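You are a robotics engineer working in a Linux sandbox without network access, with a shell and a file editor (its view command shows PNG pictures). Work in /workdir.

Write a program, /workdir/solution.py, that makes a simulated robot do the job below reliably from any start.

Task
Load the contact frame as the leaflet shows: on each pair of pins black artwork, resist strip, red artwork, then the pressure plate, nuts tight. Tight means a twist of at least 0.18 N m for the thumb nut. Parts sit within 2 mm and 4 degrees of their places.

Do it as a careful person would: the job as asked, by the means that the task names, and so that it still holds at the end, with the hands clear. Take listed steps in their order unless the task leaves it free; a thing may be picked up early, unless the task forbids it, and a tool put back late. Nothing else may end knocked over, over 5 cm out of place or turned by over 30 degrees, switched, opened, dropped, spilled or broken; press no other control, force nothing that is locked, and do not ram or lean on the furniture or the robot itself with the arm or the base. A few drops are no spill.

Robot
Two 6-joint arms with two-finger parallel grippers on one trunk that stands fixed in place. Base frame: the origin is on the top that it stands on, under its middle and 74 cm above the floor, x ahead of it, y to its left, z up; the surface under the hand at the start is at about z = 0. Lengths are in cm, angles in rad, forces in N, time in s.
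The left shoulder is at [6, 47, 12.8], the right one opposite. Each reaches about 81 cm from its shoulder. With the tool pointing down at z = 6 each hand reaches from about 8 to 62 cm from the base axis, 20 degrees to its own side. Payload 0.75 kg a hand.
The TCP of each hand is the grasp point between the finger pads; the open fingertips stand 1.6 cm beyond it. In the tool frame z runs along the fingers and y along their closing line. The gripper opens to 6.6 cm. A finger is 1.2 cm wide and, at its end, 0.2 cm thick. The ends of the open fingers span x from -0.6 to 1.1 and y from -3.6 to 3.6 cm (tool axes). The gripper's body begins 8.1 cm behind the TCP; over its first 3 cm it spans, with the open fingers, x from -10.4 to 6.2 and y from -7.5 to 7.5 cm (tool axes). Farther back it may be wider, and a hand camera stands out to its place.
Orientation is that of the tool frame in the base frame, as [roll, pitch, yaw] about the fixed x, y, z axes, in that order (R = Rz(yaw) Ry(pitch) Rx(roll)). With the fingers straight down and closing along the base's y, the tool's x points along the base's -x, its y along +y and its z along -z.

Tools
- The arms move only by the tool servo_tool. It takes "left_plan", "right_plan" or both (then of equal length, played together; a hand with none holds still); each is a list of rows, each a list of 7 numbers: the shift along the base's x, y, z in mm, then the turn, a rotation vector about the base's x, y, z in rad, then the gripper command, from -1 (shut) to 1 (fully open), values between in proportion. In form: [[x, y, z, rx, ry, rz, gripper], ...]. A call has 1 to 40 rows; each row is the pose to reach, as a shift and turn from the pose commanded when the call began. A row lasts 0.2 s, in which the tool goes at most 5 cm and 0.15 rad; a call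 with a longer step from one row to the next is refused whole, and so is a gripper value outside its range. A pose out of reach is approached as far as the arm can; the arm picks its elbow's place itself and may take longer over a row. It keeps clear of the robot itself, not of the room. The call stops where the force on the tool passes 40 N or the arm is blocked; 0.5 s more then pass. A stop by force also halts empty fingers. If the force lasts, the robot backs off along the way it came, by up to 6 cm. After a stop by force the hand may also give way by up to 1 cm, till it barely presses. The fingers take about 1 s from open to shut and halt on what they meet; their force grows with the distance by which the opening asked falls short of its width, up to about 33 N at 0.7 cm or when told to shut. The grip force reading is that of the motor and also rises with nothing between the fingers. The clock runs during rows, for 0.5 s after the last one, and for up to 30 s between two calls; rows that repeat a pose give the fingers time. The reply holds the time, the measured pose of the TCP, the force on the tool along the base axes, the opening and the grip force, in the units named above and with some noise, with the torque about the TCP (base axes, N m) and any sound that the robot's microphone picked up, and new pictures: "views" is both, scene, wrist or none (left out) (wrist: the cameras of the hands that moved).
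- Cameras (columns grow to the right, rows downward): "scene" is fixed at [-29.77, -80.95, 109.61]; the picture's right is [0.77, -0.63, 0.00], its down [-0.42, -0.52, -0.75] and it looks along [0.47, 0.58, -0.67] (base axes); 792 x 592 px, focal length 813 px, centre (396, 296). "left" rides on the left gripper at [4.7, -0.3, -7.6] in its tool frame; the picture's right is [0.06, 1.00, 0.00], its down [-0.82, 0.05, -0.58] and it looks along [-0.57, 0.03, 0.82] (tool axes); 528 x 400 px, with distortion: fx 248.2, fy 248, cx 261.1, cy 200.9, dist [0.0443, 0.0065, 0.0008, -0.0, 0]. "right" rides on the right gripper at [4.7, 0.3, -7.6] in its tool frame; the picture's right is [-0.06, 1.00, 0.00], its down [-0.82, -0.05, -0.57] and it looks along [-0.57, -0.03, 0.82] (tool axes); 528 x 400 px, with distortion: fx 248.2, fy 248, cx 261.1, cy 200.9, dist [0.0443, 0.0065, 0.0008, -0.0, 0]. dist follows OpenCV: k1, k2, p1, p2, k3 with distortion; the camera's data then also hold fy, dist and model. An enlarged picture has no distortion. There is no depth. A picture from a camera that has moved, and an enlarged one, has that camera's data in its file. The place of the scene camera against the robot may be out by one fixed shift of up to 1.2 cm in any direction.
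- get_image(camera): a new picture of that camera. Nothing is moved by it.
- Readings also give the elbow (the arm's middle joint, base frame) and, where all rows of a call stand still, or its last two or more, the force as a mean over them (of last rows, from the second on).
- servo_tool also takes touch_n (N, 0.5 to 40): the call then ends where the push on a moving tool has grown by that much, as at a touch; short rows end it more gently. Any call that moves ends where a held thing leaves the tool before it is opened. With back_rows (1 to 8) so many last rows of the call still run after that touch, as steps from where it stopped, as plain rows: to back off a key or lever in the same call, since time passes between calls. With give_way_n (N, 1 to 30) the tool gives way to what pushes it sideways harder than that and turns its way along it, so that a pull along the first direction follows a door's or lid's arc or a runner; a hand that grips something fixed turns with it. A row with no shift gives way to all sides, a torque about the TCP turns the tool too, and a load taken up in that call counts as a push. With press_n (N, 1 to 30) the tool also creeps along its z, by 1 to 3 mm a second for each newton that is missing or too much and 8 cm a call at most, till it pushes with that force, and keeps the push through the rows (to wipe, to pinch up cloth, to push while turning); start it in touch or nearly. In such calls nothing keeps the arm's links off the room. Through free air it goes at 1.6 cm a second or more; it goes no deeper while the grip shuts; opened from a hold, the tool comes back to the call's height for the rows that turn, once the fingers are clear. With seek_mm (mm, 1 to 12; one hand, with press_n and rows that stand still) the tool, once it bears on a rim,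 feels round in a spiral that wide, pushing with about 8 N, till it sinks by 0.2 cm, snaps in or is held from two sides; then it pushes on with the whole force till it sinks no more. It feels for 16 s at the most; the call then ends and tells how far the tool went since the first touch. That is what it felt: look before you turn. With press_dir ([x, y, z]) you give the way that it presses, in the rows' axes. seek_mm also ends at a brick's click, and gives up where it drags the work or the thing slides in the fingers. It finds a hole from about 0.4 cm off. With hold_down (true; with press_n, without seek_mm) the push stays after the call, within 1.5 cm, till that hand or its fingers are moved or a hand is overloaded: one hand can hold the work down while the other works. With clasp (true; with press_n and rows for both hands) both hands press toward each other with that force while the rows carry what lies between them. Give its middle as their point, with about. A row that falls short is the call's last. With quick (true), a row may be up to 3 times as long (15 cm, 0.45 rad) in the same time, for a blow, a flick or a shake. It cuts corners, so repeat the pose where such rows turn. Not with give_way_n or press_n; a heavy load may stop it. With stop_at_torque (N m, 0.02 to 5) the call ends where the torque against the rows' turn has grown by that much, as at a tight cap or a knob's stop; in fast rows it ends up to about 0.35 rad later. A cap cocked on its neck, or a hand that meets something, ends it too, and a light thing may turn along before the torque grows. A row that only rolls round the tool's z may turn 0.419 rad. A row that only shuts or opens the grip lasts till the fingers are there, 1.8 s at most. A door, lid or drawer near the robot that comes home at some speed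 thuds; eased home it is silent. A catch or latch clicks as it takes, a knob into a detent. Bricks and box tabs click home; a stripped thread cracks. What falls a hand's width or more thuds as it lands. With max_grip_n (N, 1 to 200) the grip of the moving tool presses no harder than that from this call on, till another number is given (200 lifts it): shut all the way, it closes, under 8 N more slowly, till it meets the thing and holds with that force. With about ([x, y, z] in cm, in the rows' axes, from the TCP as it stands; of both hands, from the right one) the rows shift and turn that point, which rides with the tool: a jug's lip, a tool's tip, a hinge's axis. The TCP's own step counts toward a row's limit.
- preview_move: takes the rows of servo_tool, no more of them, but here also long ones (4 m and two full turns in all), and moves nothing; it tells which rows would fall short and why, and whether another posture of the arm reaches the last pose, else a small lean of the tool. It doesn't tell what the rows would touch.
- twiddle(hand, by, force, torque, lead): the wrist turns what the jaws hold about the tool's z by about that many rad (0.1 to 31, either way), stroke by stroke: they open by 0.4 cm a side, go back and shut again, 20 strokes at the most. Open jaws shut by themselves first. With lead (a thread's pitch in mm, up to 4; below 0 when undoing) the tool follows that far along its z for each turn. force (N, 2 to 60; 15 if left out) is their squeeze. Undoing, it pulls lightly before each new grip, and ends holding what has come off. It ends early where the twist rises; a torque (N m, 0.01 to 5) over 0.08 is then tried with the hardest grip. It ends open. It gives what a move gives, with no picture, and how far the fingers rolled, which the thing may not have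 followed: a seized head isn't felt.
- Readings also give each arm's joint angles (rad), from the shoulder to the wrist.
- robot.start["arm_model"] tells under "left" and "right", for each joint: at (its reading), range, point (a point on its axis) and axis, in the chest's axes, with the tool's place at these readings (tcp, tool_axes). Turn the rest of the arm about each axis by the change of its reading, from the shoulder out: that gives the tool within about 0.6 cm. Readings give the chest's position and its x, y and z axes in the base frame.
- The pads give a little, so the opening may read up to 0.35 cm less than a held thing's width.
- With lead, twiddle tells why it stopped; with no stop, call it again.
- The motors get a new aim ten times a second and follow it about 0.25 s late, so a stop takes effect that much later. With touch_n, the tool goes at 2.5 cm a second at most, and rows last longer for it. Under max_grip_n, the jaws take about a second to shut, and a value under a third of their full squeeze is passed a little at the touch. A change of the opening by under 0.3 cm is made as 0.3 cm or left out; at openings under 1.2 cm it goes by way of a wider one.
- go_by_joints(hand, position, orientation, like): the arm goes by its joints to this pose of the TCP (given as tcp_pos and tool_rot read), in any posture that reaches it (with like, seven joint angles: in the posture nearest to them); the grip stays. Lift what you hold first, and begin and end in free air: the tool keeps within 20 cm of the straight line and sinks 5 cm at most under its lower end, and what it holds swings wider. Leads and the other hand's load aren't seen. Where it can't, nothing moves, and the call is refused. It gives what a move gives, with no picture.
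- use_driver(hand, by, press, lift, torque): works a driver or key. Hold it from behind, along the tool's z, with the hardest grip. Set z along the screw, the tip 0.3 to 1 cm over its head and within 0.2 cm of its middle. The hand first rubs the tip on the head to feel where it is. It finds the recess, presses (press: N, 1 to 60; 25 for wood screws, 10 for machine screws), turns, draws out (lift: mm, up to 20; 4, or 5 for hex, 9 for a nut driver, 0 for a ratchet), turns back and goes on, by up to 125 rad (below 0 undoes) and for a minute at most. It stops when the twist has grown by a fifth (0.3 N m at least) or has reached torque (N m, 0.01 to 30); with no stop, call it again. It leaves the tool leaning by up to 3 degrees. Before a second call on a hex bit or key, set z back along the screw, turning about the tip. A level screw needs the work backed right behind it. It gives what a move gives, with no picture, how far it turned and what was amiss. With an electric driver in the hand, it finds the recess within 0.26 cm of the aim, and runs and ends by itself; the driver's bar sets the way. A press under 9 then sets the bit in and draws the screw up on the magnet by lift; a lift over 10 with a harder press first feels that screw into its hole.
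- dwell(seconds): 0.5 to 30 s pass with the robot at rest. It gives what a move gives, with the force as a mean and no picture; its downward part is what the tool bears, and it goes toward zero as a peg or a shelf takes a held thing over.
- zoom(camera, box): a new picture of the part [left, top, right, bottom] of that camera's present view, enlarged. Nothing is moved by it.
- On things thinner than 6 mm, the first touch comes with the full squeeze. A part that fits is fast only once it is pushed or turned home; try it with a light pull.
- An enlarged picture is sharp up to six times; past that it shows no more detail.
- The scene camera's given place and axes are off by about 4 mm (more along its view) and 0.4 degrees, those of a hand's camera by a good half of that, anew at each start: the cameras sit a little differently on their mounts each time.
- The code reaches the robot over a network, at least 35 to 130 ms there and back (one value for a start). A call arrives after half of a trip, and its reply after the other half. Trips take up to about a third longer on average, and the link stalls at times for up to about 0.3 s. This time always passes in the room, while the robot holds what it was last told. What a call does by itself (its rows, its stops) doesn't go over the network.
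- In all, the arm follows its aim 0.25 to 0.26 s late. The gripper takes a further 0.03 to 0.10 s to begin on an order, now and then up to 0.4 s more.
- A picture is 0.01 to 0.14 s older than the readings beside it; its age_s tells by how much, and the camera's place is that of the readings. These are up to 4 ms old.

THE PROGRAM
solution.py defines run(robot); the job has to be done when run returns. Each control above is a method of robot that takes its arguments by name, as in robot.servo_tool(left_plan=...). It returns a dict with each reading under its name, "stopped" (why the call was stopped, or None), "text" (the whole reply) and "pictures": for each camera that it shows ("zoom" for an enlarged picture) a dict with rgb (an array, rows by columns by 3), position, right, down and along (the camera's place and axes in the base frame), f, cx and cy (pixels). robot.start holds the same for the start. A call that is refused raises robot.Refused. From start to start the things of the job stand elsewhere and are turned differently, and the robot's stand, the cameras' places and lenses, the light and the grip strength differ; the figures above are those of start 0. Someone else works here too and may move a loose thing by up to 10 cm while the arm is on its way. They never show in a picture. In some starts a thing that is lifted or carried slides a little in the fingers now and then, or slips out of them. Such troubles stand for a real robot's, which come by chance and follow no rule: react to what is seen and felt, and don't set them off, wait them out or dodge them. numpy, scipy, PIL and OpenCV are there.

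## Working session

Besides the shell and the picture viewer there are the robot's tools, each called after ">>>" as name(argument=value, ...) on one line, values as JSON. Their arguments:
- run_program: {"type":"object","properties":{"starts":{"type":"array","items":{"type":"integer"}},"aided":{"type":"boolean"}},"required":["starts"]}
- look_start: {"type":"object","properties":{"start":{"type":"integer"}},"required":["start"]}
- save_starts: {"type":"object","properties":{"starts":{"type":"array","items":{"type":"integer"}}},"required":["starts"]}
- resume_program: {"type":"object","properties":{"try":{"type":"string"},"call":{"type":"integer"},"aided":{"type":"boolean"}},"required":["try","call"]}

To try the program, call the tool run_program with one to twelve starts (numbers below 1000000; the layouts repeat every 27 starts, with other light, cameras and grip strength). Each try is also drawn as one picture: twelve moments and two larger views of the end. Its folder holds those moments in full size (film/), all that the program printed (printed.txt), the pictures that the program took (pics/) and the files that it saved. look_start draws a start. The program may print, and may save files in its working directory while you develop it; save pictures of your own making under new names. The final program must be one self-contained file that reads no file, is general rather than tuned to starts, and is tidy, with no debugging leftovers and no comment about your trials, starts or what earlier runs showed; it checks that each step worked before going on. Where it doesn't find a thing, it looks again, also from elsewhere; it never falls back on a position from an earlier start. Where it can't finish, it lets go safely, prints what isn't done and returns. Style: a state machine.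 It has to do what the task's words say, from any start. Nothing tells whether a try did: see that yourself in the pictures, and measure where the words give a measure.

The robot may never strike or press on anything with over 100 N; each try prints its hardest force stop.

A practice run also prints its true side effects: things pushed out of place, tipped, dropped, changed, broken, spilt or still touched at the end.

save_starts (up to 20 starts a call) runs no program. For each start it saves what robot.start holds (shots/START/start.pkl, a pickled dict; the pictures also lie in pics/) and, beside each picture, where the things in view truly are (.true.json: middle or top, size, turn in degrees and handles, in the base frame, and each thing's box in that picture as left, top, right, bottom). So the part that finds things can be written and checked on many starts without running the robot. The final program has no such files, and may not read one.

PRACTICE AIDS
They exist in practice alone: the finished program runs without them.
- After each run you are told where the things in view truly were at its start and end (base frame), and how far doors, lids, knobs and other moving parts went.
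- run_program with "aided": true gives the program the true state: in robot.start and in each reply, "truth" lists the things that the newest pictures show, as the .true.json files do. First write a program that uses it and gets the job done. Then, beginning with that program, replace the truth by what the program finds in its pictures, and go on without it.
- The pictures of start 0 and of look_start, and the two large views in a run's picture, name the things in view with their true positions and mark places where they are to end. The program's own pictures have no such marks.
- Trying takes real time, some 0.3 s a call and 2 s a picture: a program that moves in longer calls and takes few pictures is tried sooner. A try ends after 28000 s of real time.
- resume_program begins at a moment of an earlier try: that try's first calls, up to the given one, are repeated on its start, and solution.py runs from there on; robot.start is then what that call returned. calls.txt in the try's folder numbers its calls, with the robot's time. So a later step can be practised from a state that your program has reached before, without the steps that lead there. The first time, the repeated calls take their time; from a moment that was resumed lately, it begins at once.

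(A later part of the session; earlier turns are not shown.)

```bash
cd /workdir && cat src/40_arm.py
```

```text
# ---------------------------------------------------------------------------
# An arm: its kinematics, their calibration from pictures, and its moves
# ---------------------------------------------------------------------------

DOWN = np.diag([-1.0, 1.0, -1.0])
FINGERTIP = np.array([0.28, 0.0, 1.62])     # middle of the fingers' ends, in tool axes
TRAVEL_HEIGHT = 9.0


class Trouble(Exception):
    """A step did not work out; the text says what was seen or felt."""


class NotSeen(Trouble):
    def __init__(self, thing):
        super().__init__(f"the {thing.kind.name} is not seen at {thing.at.round(1)}")
        self.thing = thing


class Stopped(Trouble):
    """The robot ended a move early."""


def hand_axes(heading, lean=0.0):
    """Fingers down, the hand camera looking toward heading; lean swings its gaze downward."""
    return rot(Z_AXIS * heading) @ rot(Y_AXIS * lean) @ DOWN


def fingertips_at(point, heading, lean=0.0):
    R = hand_axes(heading, lean)
    return pose(point - R @ FINGERTIP, R)


def twists(axes, points, at):
    """Columns: the shift of point at and the turn, for a unit turn about each axis."""
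    return np.vstack([np.cross(axes, at - points).T, np.transpose(axes)])


class Chain:
    """The six joints as the robot describes them."""

    def __init__(self, start, side):
        model, chest = start["arm_model"][side], np.array(start["chest position"])
        self.used = [k for k, axis in enumerate(model["axis"]) if norm(axis) > 0.5]
        self.at, self.range = (np.array(model[key])[self.used] for key in ("at", "range"))
        self.points = np.array(model["point"])[self.used] + chest
        self.axes = unit(np.array(model["axis"])[self.used])
        axes = Rotation.from_matrix(np.transpose(model["tool_axes"])).as_matrix()
        self.tool = pose(model["tcp"] + chest, axes)
        self.shoulder = self.points[1]
        self.low = self.range[:, 0] + (0.03, 0.03, 0.35, 1.4, 2.0, 0.03)
        self.high = self.range[:, 1] - (0.03, 0.03, 0.03, 1.4, 0.03, 0.03)

    def forward(self, q):
        """The tool's pose, and the axes of the joints with a point on each."""
        T, axes, points = np.eye(4), [], []
        for axis, point, angle in zip(self.axes, self.points, q - self.at):
            axes.append(T[:3, :3] @ axis)
            points.append(T[:3, :3] @ point + T[:3, 3])
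            R = rot(axis * angle)
            T = T @ pose(point - R @ point, R)
        return T @ self.tool, np.array(axes), np.array(points)

    def solve(self, T, q):
        """The joint angles near q that give pose T, or None."""
        for _ in range(40):
            now, axes, points = self.forward(q)
            gap = pose_gap(now, T)
            if np.abs(gap).max() < 1e-5:
                return np.r_[q[:5], wrap(q[5])]
            step = np.linalg.lstsq(twists(axes, points, now[:3, 3]), gap, rcond=1e-6)[0]
            q = q + step * min(1.0, 0.4 / np.abs(step[:5]).max())
        return None

    def posture(self, T):
        """The elbow-up joint angles for pose T, or None where they come near a limit."""
        here, there = (P[:2, 3] - self.shoulder[:2] for P in (self.tool, T))
        swing = wrap(np.arctan2(there[1], there[0]) - np.arctan2(here[1], here[0]))
        q = np.array([self.at[0] + swing * self.axes[0, 2], 0.2, 1.5, 0.0, 1.4, 0.0])
        gap = pose_gap(self.forward(q)[0], T)
        q[5] = gap[5]
        q = self.solve(T, q)
        return q if q is not None and np.all((q > self.low) & (q < self.high)) else None

    def strain(self, q):
        """A cost that grows with the wrist's roll and toward the joints' limits and the trunk."""
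        elbow, wrist = self.forward(q)[2][[2, 4], :2]
        forearm = np.linalg.norm(np.linspace(elbow, wrist, 12), axis=1).min()
        trunk = min(forearm - 18, wrist[0] - 14 + max(0, abs(wrist[1]) - 20) / 4)
        room = np.r_[np.minimum(q - self.low, self.high - q) - (0.07, 0.07, 0.15, 0.2, 0.05, 0.12), trunk]
        tight = np.maximum(1 - room / (0.2, 0.2, 0.4, 0.2, 0.2, 0.15, 2.5), 0)
        return 0.2 * abs(q[5]) + 2.5 * tight @ tight if room.min() > 0 else np.inf


class Calibration:
    """What lies between the readings and the real arm: joint offsets, the arm's base, the camera's mount."""
    NOISE = np.r_[[0.025] * 3, [0.08 * DEG] * 3]

    def __init__(self, chain, mount):
        self.chain, self.given_mount = chain, mount
        self.prior = np.r_[[2.5 * DEG] * 6, 2.0, 2.0, 1.0, 0.5 * DEG, 0.5 * DEG, 2 * DEG, [0.2] * 3, [0.3 * DEG] * 3]
        self.covariance = np.diag(self.prior ** 2)
        self.sightings = []
        self.take(np.zeros(18))

    def take(self, values):
        self.values, self.offsets = values, values[:6]
        foot = pose(self.chain.points[0])
        self.base = moved(foot, values[6:12]) @ inv(foot)
        self.mount = moved(self.given_mount, values[12:])

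    def tool(self, q):
        return self.base @ self.chain.forward(q + self.offsets)[0]

    def slopes(self, q, in_camera):
        """The pose of a thing that the camera sees so, and how each value changes it (its own axes)."""
        tool, axes, points = self.chain.forward(q + self.offsets)
        tool, axes, points = self.base @ tool, axes @ self.base[:3, :3].T, apply(self.base, points)
        camera = tool @ self.mount
        T, R, none = camera @ in_camera, tool[:3, :3], np.zeros((3, 3))
        J = np.hstack([twists(axes, points, T[:3, 3]),
                       np.vstack([np.eye(3), none]), twists(np.eye(3), points[0], T[:3, 3]),
                       np.vstack([R, none]), twists(R.T, camera[:3, 3], T[:3, 3])])
        return T, np.kron(np.eye(2), T[:3, :3].T) @ J

    def doubt(self, q, in_camera):
        """How far off a thing's place in the camera may be, along and about its own axes."""
        J = self.slopes(q, in_camera)[1]
        return np.sqrt(np.diag(J @ self.covariance @ J.T))

    def gain(self, q, in_camera):
        """How much a sighting of a thing at that pose in the camera would teach."""
        J = self.slopes(q, in_camera)[1] / (self.NOISE * norm(in_camera[:3, 3]) / 15)[:, None]
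        return np.linalg.slogdet(np.eye(6) + J @ self.covariance @ J.T)[1]

    def learn(self, q, fit, known):
        """Adds a sighting of a thing whose pose on the bench is known."""
        self.sightings.append((q, fit.T, known, np.linalg.inv(fit.covariance + np.diag(self.NOISE ** 2))))
        for _ in range(2):
            information, pull = np.diag(self.prior ** -2.0), -self.values / self.prior ** 2
            for q, in_camera, known, weight in self.sightings:
                T, J = self.slopes(q, in_camera)
                off = inv(T) @ known
                miss = np.r_[off[:3, 3], rot_vector(off[:3, :3])]
                expected = np.linalg.inv(weight) + J @ self.covariance @ J.T
                weight = weight / (1 + miss @ np.linalg.solve(expected, miss) / 20)
                information += J.T @ weight @ J
                pull += J.T @ weight @ miss
            self.take(self.values + np.linalg.solve(information, pull))
        self.covariance = np.linalg.inv(information)


class Slack:
    """Learns how far each joint trails its command, so that the command can lead it by as much.

    The trail is made of friction, the sag under the arm's weight, a part that varies from move to
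    move, and the error in the commanded pose as it is reckoned here.
    """
    SCATTER = np.array([2.0, 2.5, 4.0, 2.0, 3.0, 2.5]) * 1e-3

    def __init__(self, chain):
        self.chain = chain
        friction, sag = np.array([[2.6, 17, 6.5, 3, 4, 2.8], [0, 19, 11, 70, 35, 0]]) * 1e-3
        self.values = np.r_[np.zeros(6), friction, sag, 0, 0, 0.45, 0, -0.006, 0]
        spread = np.r_[self.SCATTER, friction / 4, sag / 3, [0.2] * 3, [0.004] * 3]
        self.covariance = np.diag(spread ** 2)

    def slopes(self, q, sides):
        T, axes, points = self.chain.forward(q)
        lever = np.cross(axes, apply(T, (0, 0, -12)) - points)[:, 2] / 40
        load = np.r_[1, 0.18 + 0.82 * abs(lever[1]), 1, 1, 1, 1]
        own = np.eye(6)
        own[3:, 3:] = T[:3, :3]
        reckoning = np.linalg.lstsq(twists(axes, points, T[:3, 3]), own, rcond=1e-4)[0]
        return np.hstack([np.eye(6), np.diag(sides * load), np.diag(lever), -reckoning])

    def command(self, q, sides=0.0):
        """The command that holds the joints at q; sides, from -1 to 1, is which way it pulls them."""
        return q + self.slopes(q, sides) @ self.values

    def sides(self, q, command):
        middle = self.command(q)
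        return (command - middle) / (self.command(q, 1.0) - middle)

    def restart(self):
        """After a stop the robot takes the measured pose as its command."""
        self.values[18:] = self.covariance[18:] = self.covariance[:, 18:] = 0
        self.covariance[18:, 18:] = np.diag(np.r_[[0.1] * 3, [0.002] * 3] ** 2)

    def learn(self, q, command, travel, last_leg):
        """After a free move: a joint that moved to the end trails by its full friction."""
        kept = np.r_[[np.exp(-0.03 - norm(travel) / 0.25)] * 6, np.ones(18)]
        self.values *= kept
        self.covariance *= np.outer(kept, kept)
        self.covariance[:6, :6] += np.diag((1 - kept[:6] ** 2) * self.SCATTER ** 2)
        sides = self.sides(q, command)
        moving = (np.abs(last_leg) > 1.5e-3) & (travel * last_leg > 0)
        use = moving | (np.abs(sides) > 1)
        H = self.slopes(q, np.sign(np.where(moving, last_leg, sides)))[use]
        noise = np.diag((0.5 * self.SCATTER + 0.02 * np.minimum(np.abs(last_leg), 0.1))[use] ** 2)
        gain = self.covariance @ H.T @ np.linalg.inv(H @ self.covariance @ H.T + noise)
        self.values += gain @ ((command - q)[use] - H @ self.values)
        self.values[6:12] = np.maximum(self.values[6:12], 1e-3)
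        self.covariance -= gain @ H @ self.covariance


class Arm:
    FINGER = np.array([(0.66, 0.0, 2.0), (0.66, 0.25, 2.0), (-0.2, 0.0, 1.75), (-0.2, 0.25, 1.75),
                       (2.35, 0.0, -4.3), (2.75, 0.5, -4.7), (2.55, 2.6, -4.2), (2.2, 2.7, -5.5),
                       (-1.0, 0.0, -3.0), (-1.0, 0.0, -6.0), (1.0, 4.0, -7.0), (2.3, 3.3, -4.6)])

    def __init__(self, robot, side):
        self.robot, self.side = robot, side
        self.chain = Chain(robot.start, side)
        self.slack, self.grip = Slack(self.chain), 1.0
        self.shunned = []   # poses that something kept the hand from
        self.read(robot.start)
        self.command = self.chain.solve(pose(self.chain.forward(self.q)[0][:3, 3], DOWN), self.q)
        camera = View(robot.start["pictures"][side]).read_pose
        self.calibration = Calibration(self.chain, inv(self.chain.forward(self.q)[0]) @ camera)

    def read(self, reply):
        """Takes the joint angles that best agree with both the read angles and the read pose."""
        side = self.side
        R = Rotation.from_euler("xyz", reply[side + "_tool_rot"]).as_matrix()
        q = np.array(reply[side + "_joint angles"])[self.chain.used]
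        T, axes, points = self.chain.forward(q)
        trust = np.array([0.04] * 3 + [0.7] * 3)
        J = twists(axes, points, T[:3, 3]) * trust[:, None]
        gap = pose_gap(T, pose(reply[side + "_tcp_pos"], R)) * trust
        self.q = q + np.linalg.solve(J.T @ J + np.eye(6), J.T @ gap)
        self.opening = reply[side + "_opening"]
        self.twist = -R[:, 2] @ reply[side + "_wrist_torque"]
        return reply

    @property
    def tool(self):
        return self.calibration.tool(self.q)

    @property
    def camera(self):
        return self.tool @ self.calibration.mount

    def posture(self, T):
        """The joint readings at which the tool truly is at T, or None."""
        q = self.chain.posture(inv(self.calibration.base) @ T)
        return None if q is None else q - self.calibration.offsets

    def call(self, tool, **arguments):
        reply = self.read(getattr(self.robot, tool)(**arguments))
        if reply["stopped"] or "out of reach" in reply["text"]:
            self.command = self.q
            self.slack.restart()
            raise Stopped(f"the {self.side} hand stopped: {reply['stopped'] or 'out of reach'}")
        return reply

    def plan(self, commands):
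        """Joint commands as rows for the robot."""
        begin, rows, turned = self.chain.forward(self.command)[0], [], np.zeros(3)
        for command in commands:
            way, short = np.split(pose_gap(begin, self.chain.forward(command)[0]), 2)
            turned = min(short, short - 2 * np.pi * unit(short), key=lambda each: norm(each - turned))
            rows.append(np.r_[10 * way, turned, self.grip].tolist())
        return {self.side + "_plan": rows}

    def play(self, commands, **options):
        """Sends joint commands, as rows of a permitted length."""
        rows = [self.command]
        for command in commands:
            gap = pose_gap(*(self.chain.forward(c)[0] for c in (rows[-1], command)))
            count = int(max(norm(gap[:3]) / 4.4, norm(gap[3:]) / 0.138)) + 1
            rows += list(np.linspace(rows[-1], command, count + 1)[1:])
        for leg in np.array_split(rows[1:], (len(rows) + 38) // 40):
            reply = self.call("servo_tool", **self.plan(leg), **options)
            self.command = leg[-1]
        return reply

    def route(self, start, goal, stride=1):
        """Joint angles, row by row, that take the TCP straight to a goal and ease off at the end."""
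        model = self.calibration
        begin, T = model.tool(start), model.tool(goal)
        span = max(norm(T[:3, 3] - begin[:3, 3]) / 3.5, norm(pose_gap(begin, T)[3:]) / 0.12,
                   np.abs(goal - start).max() / 0.12, 1e-6)
        count = int(np.ceil(span / stride))
        shares = np.arange(1, count + 1) / count
        if count > 1:
            shares = np.insert(shares, -1, 1 - 0.25 / count)
        route = []
        for share in shares:
            q = start + share * (goal - start)
            way = pose(begin[:3, 3] + share * (T[:3, 3] - begin[:3, 3]), model.tool(q)[:3, :3])
            straight = self.chain.solve(inv(model.base) @ way, q + model.offsets)
            route.append(q if straight is None else straight - model.offsets)
        return route

    def go(self, T, touching=False):
        """Moves the tool straight to its true pose T; touching, where it may meet something."""
        goal = self.posture(T)
        if goal is None:
            raise Trouble(f"the {self.side} hand cannot reach {T[:3, 3].round(1)}")
        route = np.array([self.q, self.q] + self.route(self.q, goal))
        travels = route[2:] - route[:-2]
        resting = np.clip(self.slack.sides(self.q, self.command), -0.5, 0.5)
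        sides = np.where(np.abs(travels) > 6e-4, np.sign(travels), resting)
        self.play([self.slack.command(q, side) for q, side in zip(route[2:], sides)])
        if not touching:
            self.slack.learn(self.q, self.command, self.q - route[0], travels[-1])

    def lifted(self, T, rise):
        """Pose T lifted, and drawn in or pushed out as far as the arm's reach requires."""
        inward = unit((self.chain.shoulder - T[:3, 3]) * (1, 1, 0))
        choices = [pose(rise * (Z_AXIS + pull * inward)) @ T for pull in (0, 0.4, 0.8, -0.4, 1.4)]
        return next((P for P in choices if self.posture(P) is not None), choices[0])

    def raised(self, T):
        """Pose T lifted to travelling height."""
        rise = TRAVEL_HEIGHT - apply(T, FINGERTIP)[2]
        return self.lifted(T, rise) if rise > 1.5 else T

    def travel(self, T):
        """Goes to T over the things on the bench."""
        now = self.tool
        for waypoint in (self.raised(now), self.raised(T)):
            if waypoint is not now and waypoint is not T:
                self.go(waypoint)
        self.go(T)

    def may_travel(self, T):
        """Whether the robot would let the arm go to T, with some room to its trunk and its own base."""
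        stops = [self.q] + [self.posture(P) for P in (self.raised(self.tool), self.raised(T), T)]
        if any(q is None for q in stops):
            return False
        for P, toward in product((T, self.raised(T)), (np.zeros(3), self.chain.shoulder)):
            nearer = self.posture(pose(unit((toward - T[:3, 3]) * (1, 1, 0))) @ P)
            stops += [] if nearer is None else [nearer]
        route = [q for a, b in zip(stops, stops[1:]) for q in self.route(a, b, stride=4)]
        plan = self.plan([self.slack.command(q) for q in route[:40]])
        return "every row is in reach" in self.robot.preview_move(**plan)["text"]

    def miss(self, T, points=(FINGERTIP,)):
        """The largest sideways and vertical distances of these tool points from where T has them."""
        gaps = apply(T, points) - apply(self.tool, points)
        return np.linalg.norm(gaps[:, :2], axis=1).max(), np.abs(gaps[:, 2]).max()

    def settle(self, T, points=(FINGERTIP,), sideways=0.08, vertical=0.15, touching=False):
        """Goes to T and corrects till the tool is there within the tolerances, or gives up near it."""
        slack = copy.deepcopy(self.slack)
        for tries in range(8):
            excess = np.subtract(self.miss(T, points), (sideways, vertical)).max()
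            if excess <= 0:
                return
            if tries > 2 and excess > 0.3:
                self.slack = slack
                self.shunned.append(T)
                raise Trouble(f"the {self.side} hand is held off {T[:3, 3].round(1)}")
            self.go(T, touching=touching)

    def dip_slope(self, point):
        """How a tool point moves for each radian of the shoulder alone."""
        _, axes, points = self.chain.forward(self.q + self.calibration.offsets)
        base = self.calibration.base
        return np.cross(base[:3, :3] @ axes[1], apply(self.tool, point) - apply(base, points[1]))

    def dip(self, depth, point, wiggle=0.0):
        """Lowers the tool by the shoulder alone, so that friction holds the other joints in line.

        With wiggle (cm) the waist and wrist then circle, which lets a chamfer draw the part in.
        """
        travel = np.eye(6)[1] * depth / -self.dip_slope(point)[2]
        low = self.slack.command(self.q + travel, np.sign(travel))
        commands = [low - travel * share for share in (1.0, 0.6, 0.3, 0.0)]
        if wiggle:
            swing = self.slack.values[6:12] + wiggle / np.array([40, 40, 35, 20, 22, 6])
            commands += [low + swing * (np.cos(a), 0, 0, 0, np.sin(a), np.cos(1.5 * a))
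                         for a in np.arange(8) * np.pi / 2] + [low]
        self.play(commands)

    def roll(self, angle, press=False, **options):
        """Turns the last joint alone to this reading; with press, the shoulder bears down by some newtons."""
        route = np.linspace(self.q, np.r_[self.q[:5], angle], min(int(abs(angle - self.q[5]) / 0.06) + 2, 41))
        try:
            self.play([self.slack.command(q, 1.6 * press * np.eye(6)[1]) for q in route[1:]], **options)
        except Stopped as stop:
            if "torque" not in str(stop):
                raise

    def set_fingers(self, opening, force=None):
        """Opens or shuts the fingers where the hand stands, and returns the opening that they got to."""
        self.grip = float(np.clip(2 * opening / FULL_OPENING - 1, -1, 1))
        options = {} if force is None else {"max_grip_n": force}
        resting = self.slack.command(self.q)
        self.play([resting] if opening else [(resting + self.command) / 2] * 3, **options)
        return self.opening

    def look(self):
        self.call("dwell", seconds=0.5)
        return self.mask_fingers(View(self.robot.get_image(camera=self.side)["pictures"][self.side]))

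    def zoom(self, view, points, margin=0.5):
        """An enlarged view round these points (camera axes), from the same place as view."""
        pixels = view.pixels(points)
        room = margin * view.f[0] / points[:, 2].min()
        half = max((np.ptp(pixels, axis=0) / 2 + room) / view.size) * view.size
        half = np.clip(half, view.size / 10, view.size / 2 - 1)
        middle = np.clip((pixels.min(0) + pixels.max(0)) / 2, half, view.size - half)
        box = np.rint(np.r_[middle - half, middle + half]).astype(int).tolist()
        return self.mask_fingers(View(self.robot.zoom(camera=self.side, box=box)["pictures"]["zoom"]))

    def mask_fingers(self, view):
        for side in (-1, 1):
            corners = (self.FINGER + (0, self.opening / 2, 0)) * (1, side, 1)
            seen = apply(inv(self.calibration.mount), corners)
            pixels = seen[:, :2] / np.maximum(seen[:, 2:], 0.5) * view.f + view.centre
            cv2.fillConvexPoly(view.free, cv2.convexHull(np.rint(pixels).astype(np.int32)), 0)
        view.free = cv2.erode(view.free, np.ones((7, 7), np.uint8), iterations=round(view.f[0] / 250))
        return view

    def view_pose(self, point, distance, heading, lean, row=-0.3):
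        """The tool pose from which the camera has point this far off, above the fingers in its picture."""
        R = hand_axes(heading, lean)
        return pose(point - R @ apply(self.calibration.mount, distance * unit((0, row, 1))), R)
```

```bash
cd /workdir && cat src/30_shapes.py && ls -d runs/093* && grep -v preview runs/093_start211/log.txt | grep -n -i "TROUBLE\|state\|pick" | sed -n '1,200p' | tail -60 | cut -c1-200
```

```text
# ---------------------------------------------------------------------------
# The things' shapes. Each has its origin in the middle of its underside.
# ---------------------------------------------------------------------------


def reverse(tone):
    return -np.asarray(tone)


class Pin:
    radius, length = 0.397, 3.4

    def __init__(self, sunk=0.0):
        self.sunk = sunk
        self.solids = [rod((0, 0), self.radius, (sunk, self.length - 0.12))]

    def edges(self, eye):
        top = circle((0, 0, self.length), 0.275, EITHER, count=12)
        rim = circle((0, 0, self.length - 0.12), self.radius, EITHER, count=16)
        sides = rod_sides(eye, (0, 0), self.radius, (self.sunk + 0.1, self.length - 0.2), EITHER)
        return Edges.join([top, rim, sides])


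class HeldPin(Pin):
    """A pin between the fingers, which shows both its ends."""

    def edges(self, eye):
        return Edges.join([circle((0, 0, 0.12), self.radius, EITHER, count=32),
                           circle((0, 0, self.length), 0.275, EITHER),
                           circle((0, 0, self.length - 0.12), self.radius, EITHER),
                           rod_sides(eye, (0, 0), self.radius, (0.15, 1.6), EITHER)])


class Holder:
    half, top = (7.8, 1.4), 1.4
    sockets = [(x, 0.0, 0.4) for x in (-6.0, -2.0, 2.0, 6.0)]
    solids = [block((0, 0), half, (0, top))]

    def edges(self, eye):
        return box_outline(eye, (0, 0), self.half, (0, self.top), DARK, silhouette=True)


class Frame:
    half, base, top, stud_top = (7.98, 11.98), 1.135, 2.4, 5.4
    beds, studs = (-5.0, 5.0), (-10.0, 10.0)
    sockets = [(x, y, 1.2) for y in (-5.0, 5.0) for x in (-5.6, 5.6)]
    body = ([block((0, 0), half, (0, base))] + [block((0, y), (6.9, 1.9), (1.2, 2.4)) for y in beds]
            + [rod((0, y), 0.3, (1.2, 5.34)) for y in studs])

    def __init__(self, seats=()):
        self.seats = seats

    @property
    def solids(self):
        return self.body + [solid.placed(shift(*seat.at))
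                            for seat in self.seats if seat.filled for solid in seat.shape.solids]

    def edges(self, eye):
        parts = [box_outline(eye, (0, 0), self.half, (0, self.base), BRIGHT, 0.4, 0.3)]
        for y in self.beds:
            stack = [seat for seat in self.seats if seat.filled and seat.at[:2] == (0, y)]
            parts.append(stack[-1].shape.outline(eye, 0.3).placed(shift(*stack[-1].at)) if stack
                         else box_outline(eye, (0, y), (6.9, 1.9), (0, self.top), BRIGHT))
        parts += [rod_sides(eye, (0, y), 0.3, (1.5, 5.3), EITHER, 0.5) for y in self.studs]
        for seat in self.seats[:len(self.sockets)]:
            parts.append(seat.shape.edges(eye - seat.at).placed(shift(*seat.at)) if seat.filled
                         else circle((*seat.at[:2], self.top), 0.4, DARK))
        return Edges.join(parts)


class Strip:
    """An artwork or a resist strip; its length lies along x."""
    half, holes = (6.75, 2.5), (-5.6, 5.6)

    def __init__(self, tone, thickness, face, hole):
        self.tone, self.top, self.face, self.hole = tone, thickness, face, hole
        self.solids = [block((0, 0), self.half, (0, thickness))]

    def outline(self, eye, weight=1.0):
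        return box_outline(eye, (0, 0), self.face, (0, self.top), self.tone, weight)

    def edges(self, eye):
        parts = [self.outline(eye)]
        parts += [circle((x, 0, self.top), self.hole, reverse(self.tone)) for x in self.holes]
        return Edges.join(parts)


class Berth:
    """The stretch of the two rails on which one strip lies."""
    top = 1.4
    solids = [block((x, 0), (0.55, 4.0), (0, 1.4)) for x in (-3.6, 3.6)]


class Plate:
    """The pressure plate; its length lies along y and its handle along x."""
    half, top, handle_top = (4.2, 11.8), 0.8, 3.4
    solids = ([block((0, y), (4.2, half), (0, 0.8)) for y, half in ((-9.9, 1.9), (0, 2.0), (9.9, 1.9))]
              + [block((x, 0), (0.35, 11.8), (0, 0.8)) for x in (-3.85, 3.85)]
              + [block((0, 0), (2.5, 0.7), (top, handle_top))])

    def edges(self, eye):
        parts = [box_outline(eye, (0, 0), self.half, (0, self.top), DARK, silhouette=True)]
        parts += [box_outline(eye, (0, y), (3.5, 3.0), (self.top, 0), reverse(DARK), silhouette=True)
                  for y in (-5.0, 5.0)]
        return Edges.join(parts)


class Nut:
    radius, top, pitch, ribs = 1.28, 1.6, 0.1, 24
    solids = [rod((0, 0), radius, (0, top - 0.05))]

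    def edges(self, eye):
        return Edges.join([circle((0, 0, self.top), 1.26, EITHER, count=48),
                           circle((0, 0, self.top), 0.335, DARK)])


class Leaflet:
    """The board that leans back along x, with its origin in the middle of its lower edge."""
    face = shift(z=0.3) @ turn(Y_AXIS, 30 * DEG)
    solids = [block((0.3, 0), (0.3, 21.0), (0, 29.7)).placed(face)]

    def edges(self, eye):
        parts = [line((0, -21, 0), (0, 21, 0), Z_AXIS, BRIGHT, step=0.5)]
        parts += [line((0, y, 0), (0, y, 5), -y * Y_AXIS / 21, BRIGHT, step=0.25) for y in (-21, 21)]
        return Edges.join(parts).placed(self.face)
runs/093_start211
runs/093_start238
runs/093_start265
runs/093_start292
runs/093_start319
runs/093_start346
68:[95] PICK t=161 left ('register pin', (-5.6, -5.0, 1.2)) register pin(17.8,40.4,0.40|70)
88:[132] PICK t=191 left ('register pin', (5.6, -5.0, 1.2)) register pin(16.4,36.6,0.40|70)
108:[169] PICK t=221 left ('register pin', (-5.6, 5.0, 1.2)) register pin(15.0,32.9,0.40|70)
128:[207] PICK t=250 left ('register pin', (5.6, 5.0, 1.2)) register pin(13.6,29.1,0.40|70)
148:[243] PICK t=277 left ('black artwork', (0, -5.0, 2.4)) black artwork(47.7,-6.8,1.40|-75)
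173:[279] PICK t=315 left ('black artwork', (0, 5.0, 2.4)) black artwork(32.8,40.7,1.40|-76)
194:[314] PICK t=349 left ('resist strip', (0, -5.0, 2.6999999999999997)) resist strip(40.0,-9.0,1.40|-74)
224:[354] PICK t=388 left ('resist strip', (0, 5.0, 2.6999999999999997)) resist strip(48.3,44.4,1.40|-78)
250:[390] PICK t=423 left ('red artwork', (0, -5.0, 2.9)) red artwork(55.2,-4.7,1.40|-75)
260:[401] TROUBLE the left hand is held off [53.9  1.3  1.9]
264:[408] PICK t=448 left ('red artwork', (0, -5.0, 2.9)) red artwork(55.7,-4.7,1.40|-75)
285:[444] TROUBLE the right hand is held off [ 57.2 -10.8   1.9]
342:[592] PICK t=835 left ('red artwork', (0, -5.0, 2.9)) red artwork(55.8,-4.7,1.40|-75)
352:[602] TROUBLE the left hand is held off [53.9  1.2  1.9]
411:[747] PICK t=1167 left ('red artwork', (0, -5.0, 2.9)) red artwork(55.8,-4.7,1.40|-75)
422:[760] TROUBLE the right hand is held off [ 57.2 -10.9   1.9]
481:[909] PICK t=1492 left ('red artwork', (0, -5.0, 2.9)) red artwork(55.7,-4.8,1.40|-74)
496:[925] TROUBLE the left hand is held off [53.9  1.3  1.9]
555:[1073] PICK t=1841 left ('red artwork', (0, -5.0, 2.9)) red artwork(55.8,-4.7,1.40|-75)
566:[1086] TROUBLE the right hand is held off [ 57.2 -10.9   1.9]
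623:[1234] PICK t=2181 left ('red artwork', (0, -5.0, 2.9)) red artwork(55.8,-4.7,1.40|-75)
634:[1249] TROUBLE the right hand is held off [ 57.2 -10.8   1.9]
695:[1397] PICK t=2522 left ('red artwork', (0, -5.0, 2.9)) red artwork(55.7,-4.7,1.40|-75)
699:[1400] TROUBLE the left hand stopped: out of reach
759:[1544] PICK t=2824 left ('red artwork', (0, -5.0, 2.9)) red artwork(55.7,-4.7,1.40|-75)
769:[1555] TROUBLE the left hand is held off [53.9  1.2  1.9]
827:[1702] PICK t=3138 left ('red artwork', (0, -5.0, 2.9)) red artwork(55.8,-4.7,1.40|-75)
838:[1715] TROUBLE the right hand is held off [ 57.3 -10.9   1.8]
898:[1863] PICK t=3456 left ('red artwork', (0, -5.0, 2.9)) red artwork(55.7,-4.8,1.40|-75)
```

```bash
cd /workdir && grep -v preview runs/093_start211/log.txt | sed -n '250,290p' | cut -c1-220; cat trace.py | head -80; ls runs/093_start211 | head -8; ls runs/093_start211/film 2>/dev/null | head -3
```

```text
[390] PICK t=423 left ('red artwork', (0, -5.0, 2.9)) red artwork(55.2,-4.7,1.40|-75)
[391]    first_allowed left n3 k0 cost5.0 tips[53.9  0.4  0.7] head100 lean30
[395]    fit d079 Strip s0.92 v0.79 d18 [ 0.28  0.52 -0.11] [-3.26 -0.35  0.78]
[398]    fit d080 Strip s0.89 v0.55 d12 [ 0.02  0.03 -0.16] [-0.32  0.61  0.11]
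[398]    settle miss 0.15 0.32
[401]    settle RAISED the left hand is held off [53.9  1.3  1.9]
[401]       go [-0.12 -0.52  0.96] dq[  6.7 -11.   -5.7   1.6   0.4  -2.1] lead[-10.5  11.6   8.9  10.7 -14.5  -9.6] q[0.68 0.9  0.91 0.3  0.84 2.44]
[401]       go [-0.22 -0.57  0.74] dq[  8.4 -10.5   1.3   2.5  -7.8  -7.8] lead[-12.2  11.    2.    3.7  -3.5   1.8] q[0.68 0.9  0.92 0.3  0.83 2.44]
[401]       go [-0.24 -0.58  0.7 ] dq[ 8.7 -9.1 -1.   1.8 -4.8 -5.9] lead[-12.5   9.7 -14.2   4.5   1.8  -0.1] q[0.68 0.9  0.92 0.3  0.84 2.44]
[401] RECOVER t=436 left ('red artwork', (0, -5.0, 2.9)) red artwork(55.8,-4.7,1.40|-74)
[401] TROUBLE the left hand is held off [53.9  1.3  1.9]
[403] FIND_PART t=439 left ('red artwork', (0, -5.0, 2.9)) 
[404]    first_allowed left n2 k0 cost2.7 tips[48.4  7.2 17.2] head-60 lean-25
[408]    things red artwork(55.7,-4.7,1.40|-75)
[408] PICK t=448 left ('red artwork', (0, -5.0, 2.9)) red artwork(55.7,-4.7,1.40|-75)
[409]    first_allowed left n2 k0 cost9.6 tips[54.4  0.3  0.7] head101 lean30
[411]    first_allowed right n5 k0 cost1.7 tips[54.2 -7.6 14.9] head-120 lean28
[414]    fit d081 Strip s0.90 v1.00 d25 [ 0. -0. -0.] [-0.01  0.01  0.  ]
[415]    first_allowed right n4 k0 cost2.7 tips[53.5 -4.7  9. ] head-180 lean28
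[419]    fit d082 Strip s0.89 v0.82 d18 [ 0.01  0.   -0.02] [ 0.56 -0.02  0.01]
[420]    first_allowed right n3 k0 cost1.4 tips[54.6 -6.6  9. ] head-120 lean28
[424]    fit d083 Strip s0.90 v0.93 d18 [ 0.   -0.04  0.05] [0.01 0.54 0.04]
[425]    first_allowed right n2 k0 cost3.2 tips[53.8 -5.8  9. ] head-150 lean28
[429]    fit d084 Strip s0.91 v0.84 d18 [0.01 0.01 0.06] [-1.03  0.11  0.03]
[430]    first_allowed right n1 k0 cost3.8 tips[53.  -6.4 14.9] head-150 lean28
[433]    fit d085 Strip s0.93 v1.00 d24 [0.02 0.01 0.02] [-1.3   0.23  0.03]
[434]    first_allowed right n2 k0 cost6.0 tips[57.1 -9.7  0.7] head-70 lean30
[437]    fit d086 Strip s0.94 v0.67 d19 [-0.    0.08  0.02] [ 0.09 -0.44 -0.09]
[440]    fit d087 Strip s0.91 v0.53 d12 [ 0.03 -0.04 -0.05] [-0.   -1.   -0.25]
[441]    settle miss 0.08 0.18
[444]    settle RAISED the right hand is held off [ 57.2 -10.8   1.9]
[444]       go [ 0.13 -0.08  0.89] dq[ -4.3 -14.3   2.    6.8   4.2   5.3] lead[  5.3   3.1  30.3   6.7 -32.3 -24. ] q[0.48 1.03 0.69 0.51 1.21 1.62]
[444]       go [ 0.13 -0.08  0.91] dq[ -4.1 -14.6   1.8   6.1   4.2   4.9] lead[  5.    3.4  13.9   2.4 -32.3 -23.7] q[0.48 1.03 0.69 0.51 1.21 1.62]
[444]       go [ 0.13 -0.05  0.9 ] dq[ -2.9 -12.5  -2.9   3.2   6.8   4.9] lead[  3.9   1.3  18.6   5.2 -34.8 -23.7] q[0.48 1.03 0.68 0.51 1.22 1.62]
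[444] RECOVER t=519 right ('red artwork', (0, -5.0, 2.9)) red artwork(55.8,-4.8,1.40|-75)
[444] TROUBLE the right hand is held off [ 57.2 -10.8   1.9]
[446] FIND_PART t=522 right ('red artwork', (0, -5.0, 2.9)) 
[449]    first_allowed left n2 k0 cost3.0 tips[43.4  1.8 17.2] head-30 lean-25
[452]    things red artwork(55.8,-4.7,1.40|-75)
[453]    first_allowed left n4 k0 cost2.8 tips[40.4  6.2 17.2] head-60 lean-25
[456]    things red artwork(55.8,-4.8,1.40|-75)
# ---- tracing (development only)
LOG=open('log.txt','w',buffering=1); CALLS=[0]; DBG={'fits':True}
def log(*a): print('[%d]'%CALLS[0],*a,file=LOG)
class Counting:
    def __init__(s,r): s.r=r; s.start=r.start; s.Refused=r.Refused; s.t=0
    def __getattr__(s,n):
        f=getattr(s.r,n)
        def g(**k):
            CALLS[0]+=1; r=f(**k); s.t=r.get('t',s.t)
            if 'left_wrist_torque' in r: s.tq=r['left_wrist_torque'][2]
            if 'truth' in r: s.truth=r['truth']
            if n in('servo_tool','dwell'):
                x=[l for l in extra(r) if not l.startswith(('servo_tool','dwell'))]
                if r['stopped'] or any(w in r['text'] for w in('sound','thud','click','crack','reach','short')): log('REPLY',r['stopped'],[l for l in x if not l.startswith('stopped')])
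            if n=='preview_move' and 'every row is in reach' not in r['text']: log('   preview',r['text'][:DBG.get('n',260)].replace('\n',' | '))
            return r
        return g
_fit=fit_shape; INSEARCH=[0]
_best=best_fit
def best_fit(views,shape,T,freedom,reach,starts,**k):
    r=_best(views,shape,T,freedom,reach,starts,**k)
    if not INSEARCH[0]:
        im=draw(views[-1],shape,r.T); cv2.putText(im,'%d s%.2f v%.2f'%(CALLS[0],r.support,r.shown),(330,18),0,.55,(255,255,255),1,cv2.LINE_AA); save(im,type(shape).__name__)
        log('   fit d%03d'%NSAVE[0],type(shape).__name__,'s%.2f v%.2f d%.0f'%(r.support,r.shown,norm(T[:3,3])),show(inv(T)@r.T))
    return r
def wrapm(cls,name,fmt=None,search=False):
    f=getattr(cls,name)
    def g(s,*a,**k):
        INSEARCH[0]+=search
        try: r=f(s,*a,**k)
        except Exception as e:
            if fmt: log('  ',name,'RAISED',e)
            raise
        finally: INSEARCH[0]-=search
        if fmt:
            t=fmt(s,a,r)
            if t: log('  ',name,t)
        return r
    setattr(cls,name,g)
def th(t): return '%s(%.1f,%.1f,%.2f|%.0f)'%(t.kind.name,*t.at,yaw_of(t.T)/DEG)
def hl(T): z=T[:3,2]; return 'tips%s head%.0f lean%.0f'%(apply(T,FINGERTIP).round(1),wrap(yaw_of(T)+np.pi)/DEG,np.arcsin(T[2,0])/DEG)
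wrapm(Overhead,'find',None,True); wrapm(Overhead,'things',lambda s,a,r:' '.join(th(t) for t in r),True)
wrapm(Hand,'first_allowed',lambda s,a,r:a[0] and '%s n%d '%(s.side,len(a[0]))+('None' if r is None else 'k%d cost%.1f %s'%([c is r for c in a[0]].index(True),r.cost,hl(r.T))))
wrapm(Arm,'set_fingers',lambda s,a,r:'%s -> %s tips%s'%(a,r,apply(s.tool,FINGERTIP)))
wrapm(Arm,'dip',lambda s,a,r:'%.2f mark%s'%(a[0],apply(inv(s.bench.frame.T)@s.tool,apply(s.load.T,s.load.kind.marks) if s.load else FINGERTIP).round(2).tolist()))
wrapm(Arm,'settle',lambda s,a,r:'miss %.2f %.2f'%s.miss(*a[:2]))
wrapm(Arm,'roll',lambda s,a,r:s.grip==-1 and '%.2f q6 %.2f tw %.2f open %.2f %s'%(a[0],s.q[5],s.twist,s.opening,apply(s.tool,NUT_IN_HAND)))
def tyaw(s):
    t=[t for t in getattr(s.robot,'truth',[]) if t['name']=='thumb nut' and norm((np.array(t['centre'])-s.tool[:3,3])[:2])<4]
    return t and t[0]['yaw']
wrapm(Hand,'knurl',lambda s,a,r:'%.1f truth %s'%(r/DEG,tyaw(s)),True); wrapm(Hand,'tighten',lambda s,a,r:str(r))
wrapm(Hand,'sight',lambda s,a,r:('nut at %s'%(s.camera@r.T)[:3,3]) if a[0].kind is NUT else None)
_col=colour_of
def colour_of(view,shape,T):
    r=_col(view,shape,T)
    if r is None and isinstance(shape,(Nut,Leaflet,Frame)): log('   no colour',type(shape).__name__,T[:3,3])
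    return r
for st in State:
    if st is not State.DONE:
        def mk(n):
            f=getattr(Job,n)
            def g(s):
                if n!='next_step': log(n.upper(),'t=%.0f'%s.robot.t,s.hand.side,(s.seat.kind.name,s.seat.at) if s.seat else '',th(s.part) if s.part else '')
                if n=='recover':
                    log('TROUBLE',s.trouble)
                    if not isinstance(s.trouble,Trouble):
                        import traceback; tb=''.join(traceback.format_exception(type(s.trouble),s.trouble,s.trouble.__traceback__)); log('UNFORESEEN',tb); print('UNFORESEEN',tb[-100:])
                return f(s)
            setattr(Job,n,g)
        mk(st.name.lower())
wrapm(Hand,'sees_seated',lambda s,a,r:'' if r else 'NO')
def run(robot):
    t0=time.process_time(); j=Job(Counting(robot)); j.run(); print('cpu %.0f'%(time.process_time()-t0),[round(s.twist,2) for s in j.bench.seats[-2:]])
_col2=colour_of
def colour_of(view,shape,T):
    r=_col2(view,shape,T)
    if isinstance(shape,Pin):
        c=view.sample(view.pixels(apply(T,[(0,0,3.4)]))[None])[0,0]; log('   pin colour',r is BRIGHT,c.round(),np.percentile(view.rgb[::4,::4,0],90),'d%.0f'%norm(T[:3,3]))
    return r
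_settle=Arm.settle; _go=Arm.go; INSET=[]
calls.txt
col.txt
d001_Frame.jpg
d002_Frame.jpg
d003_Frame.jpg
d004_Frame.jpg
d005_Frame.jpg
d006_Frame.jpg
00_0s.png
01_175s.png
02_634s.png
```

>>> look_start(start=211)

```text
t: 0.0
left_tcp_pos: [27.71, 31.4, 34.18]
left_tool_rot: [3.136, -0.007, 3.141]
left_wrist_force: [0.5, -1.1, -0.3]
left_wrist_torque: [0.02, -0.04, 0.02]
left_opening: 6.61
left_grasp_force: 0.0
left_joint angles: [0.623, -0.23, 0.0, 1.435, 0.0, 1.946, 0.623]
left_elbow: [5.09, 47.61, 43.4]
right_tcp_pos: [39.61, -47.05, 20.45]
right_tool_rot: [-3.14, -0.011, -3.14]
right_wrist_force: [0.8, 0.1, 1.1]
right_wrist_torque: [-0.01, 0.03, 0.01]
right_opening: 6.61
right_grasp_force: 0.0
right_joint angles: [-0.002, -0.066, 0.0, 1.728, -0.002, 1.491, -0.003]
right_elbow: [9.89, -47.0, 43.11]
chest position: [-0.01, -0.01, 12.79]
chest axes: [[1.0, 0.0, 0.0], [0.0, 1.0, 0.0], [0.0, 0.0, 1.0]]
pictures: runs/094_start211/pics/000_scene.png, runs/094_start211/pics/000_right.png, runs/094_start211/pics/000_left.png
```

View /workdir/runs/094_start211/pics/000_scene.png

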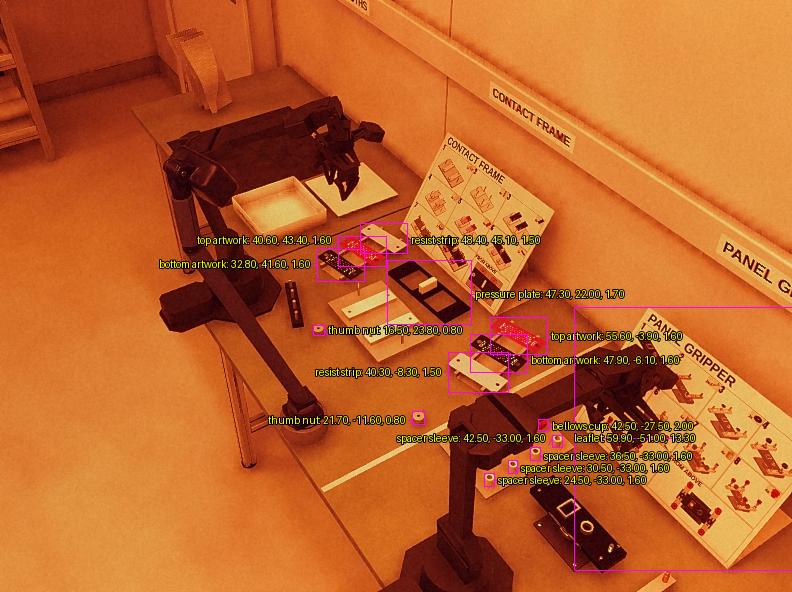

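```bash
cd /workdir && python3 m.py '093_start211' 'd079*,d080*,d086*,d087*' 2 1.0; ls runs/093_start211/film; cat m.py
```

```text
runs/093_start211 4
00_0s.png
01_175s.png
02_634s.png
03_895s.png
04_1353s.png
05_1807s.png
06_2144s.png
07_2583s.png
08_2957s.png
09_3109s.png
10_3320s.png
11_3482s.png
#!/usr/bin/env python3
# usage: m.py run_glob pattern [cols] [scale] [slice]
import sys,os; from dv import *
d=sorted(glob.glob('runs/'+sys.argv[1]))[-1]; fs=sorted(sum([glob.glob(d+'/'+p) for p in sys.argv[2].split(',')],[]))
if len(sys.argv)>5: fs=eval('fs['+sys.argv[5]+']')
if os.path.exists('v/a.png'): os.remove('v/a.png')
mont(fs,int(sys.argv[3]) if len(sys.argv)>3 else 3,scale=float(sys.argv[4]) if len(sys.argv)>4 else 1,labels=[os.path.basename(f)[:-4] for f in fs]); print(d,len(fs))
```

View /workdir/v/a.png

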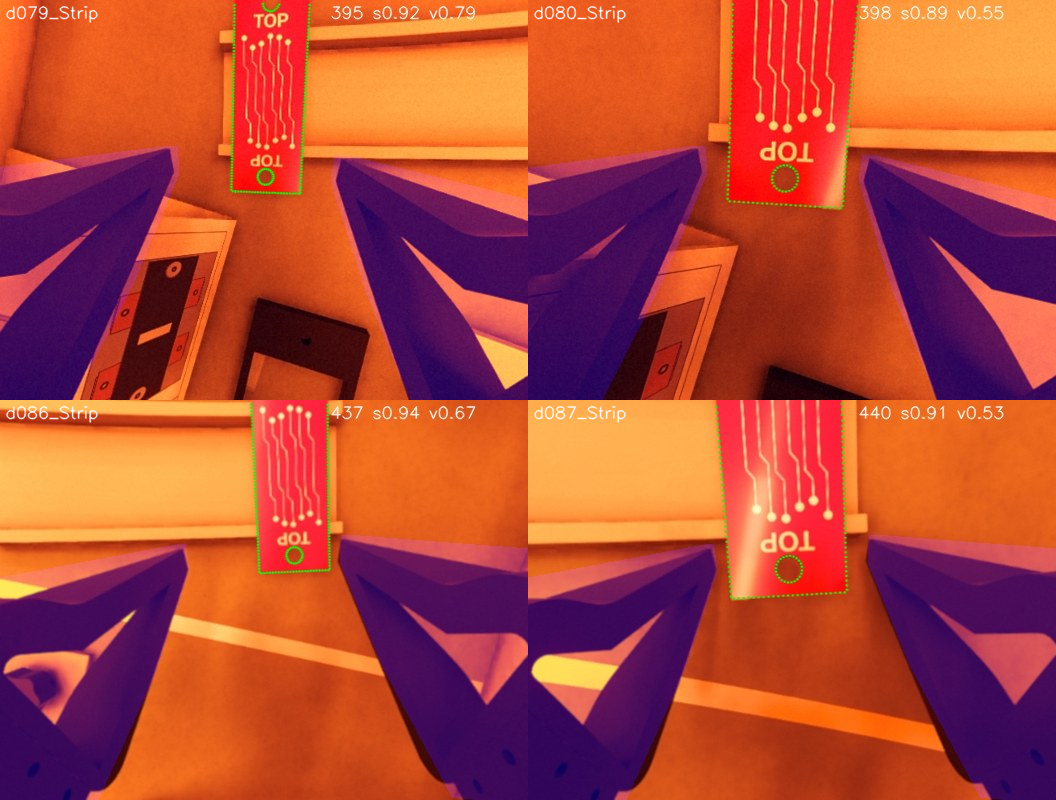

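```bash
cd /workdir && cat x_resume.py; sed -n '80,120p' trace.py; cat devlib.py | head -40; sed -n '436,446p' runs/093_start211/calls.txt | cut -c1-400
```

```text
def resumed(robot,n,filled,lift=4.):
    """A job set up in the middle of an earlier try (development only)."""
    now=robot.start; robot.start=pickle.load(open('/workdir/shots/%d/start.pkl'%n,'rb'))
    R=Counting(robot); job=Job(R); now=R.dwell(seconds=.5)
    for h in (job.main,job.helper):
        h.read(now); h.command=h.slack.command(h.q); h.grip=float(np.clip(2*h.opening/6.6-1,-1,1))
    for s in job.bench.seats[:filled]: s.filled=True
    h=job.main; h.go(h.lifted(h.tool,lift)); h.park()
    job.bench.frame.T=flat_pose(31,19,0,0); job.find_frame(); job.calibrate()
    return job
def tr(robot,name,near=None,cams=('left',)):
    for c in cams:
        t=[t for t in robot.get_image(camera=c)['truth'] if t['name']==name and (near is None or norm(np.array(t['centre'][:2])-near[:2])<5)]
        if t: return t[0]
_settle=Arm.settle; _go=Arm.go; INSET=[]
def settle_(s,T,*a,**k):
    INSET.append([])
    try: return _settle(s,T,*a,**k)
    finally:
        L=INSET.pop()
        if len(L)>3 or sys.exc_info()[0]:
            for l in L: log('      go',l)
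def go_(s,T,touching=False):
    _go(s,T,touching)
    if INSET: INSET[-1].append('%s dq%s lead%s q%s'%((apply(s.tool,FINGERTIP)-apply(T,FINGERTIP)).round(2),((s.q-s.posture(T))*1e3).round(1),((s.command-s.q)*1e3).round(1),s.q.round(2)))
Arm.settle=settle_; Arm.go=go_
def colvals(view,shape,T):
    edges = seen_edges(shape, inv(T)[:3, 3])
    edges = edges.only((edges.tone == edges.tone[0]).all(1) & (np.abs(edges.along[:, 2]) < 0.1))
    edges = edges.only(project_edges(view, edges, T)[2])
    if len(edges.at) == 0: return None
    pixels = view.pixels(apply(T, edges.at + 0.45 * edges.inward))
    return [int(v) for v in np.r_[np.median(view.sample(pixels[None])[0], axis=0),np.percentile(view.rgb[::4, ::4, 0], 90)]]
COL=open('col.txt','w',buffering=1)
_hf=Hand.fit
def hf(s,view,thing,*a):
    r=_hf(s,view,thing,*a)
    if thing.kind in (BLACK,RESIST,RED_FILM,PLATE): print(CALLS[0],thing.kind.name.split()[0],'%.2f %.2f'%(r.support,r.shown),colvals(view,thing.shape,r.T),_col(view,thing.shape,r.T) is thing.kind.colour,file=COL)
    return r
Hand.fit=hf
_sf=Arm.set_fingers
def sf(s,opening,force=None):
    a=apply(s.tool,FINGERTIP); sd=s.slack.sides(s.q,s.command); r=_sf(s,opening,force); d=apply(s.tool,FINGERTIP)-a
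    if opening==0 and abs(d[2])>0.12: log('   RISE',d,'sides',sd,'fric',(s.slack.values[6:12]*1e3).round(1))
    return r
Arm.set_fingers=sf
# ---- development helpers (not in the final program)
import pickle, time, sys
np.set_printoptions(suppress=True,linewidth=200,precision=2)
def draw(view,shape,T,im=None,col=(0,255,0),k=1):
    if im is None:
        im=view.rgb[:,:,::-1].copy(); im[...,0]=np.where(view.free>0,im[...,0],90)
        im=cv2.resize(im,None,fx=k,fy=k,interpolation=cv2.INTER_CUBIC)
    e=seen_edges(shape,inv(T)[:3,3]); px,n,sh=project_edges(view,e,T)
    for u in px[sh]: cv2.circle(im,tuple(np.rint(((u+.5)*k-.5)*16).astype(int)),10,col,-1,cv2.LINE_AA,4)
    return im
NSAVE=[0]
def save(im,tag):
    NSAVE[0]+=1; cv2.imwrite(f'd{NSAVE[0]:03d}_{tag}.jpg',im,[cv2.IMWRITE_JPEG_QUALITY,88])
def show(T): return '%s %s'%(T[:3,3],rot_vector(T[:3,:3])/DEG)
def extra(r): return [l for l in r['text'].split('\n') if l and not l.startswith(('left_','right_','chest','t:','left joints allow','right joints allow','truth'))]
436 512.8 s dwell
437 512.9 s get_image
438 514.6 s servo_tool
439 515.7 s dwell
440 515.8 s get_image
441 516.6 s servo_tool
442 517.5 s servo_tool
443 518.3 s servo_tool
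444 519.1 s servo_tool
445 520.7 s dwell
446 521.7 s servo_tool
```

>>> save_starts(starts=[211,238,265,319,346])

```text
shots/211: start.pkl, pics/000_scene.true.json, pics/000_right.true.json, pics/000_left.true.json
shots/238: start.pkl, pics/000_scene.true.json, pics/000_right.true.json, pics/000_left.true.json
shots/265: start.pkl, pics/000_scene.true.json, pics/000_right.true.json, pics/000_left.true.json
shots/319: start.pkl, pics/000_scene.true.json, pics/000_right.true.json, pics/000_left.true.json
shots/346: start.pkl, pics/000_scene.true.json, pics/000_right.true.json, pics/000_left.true.json
```

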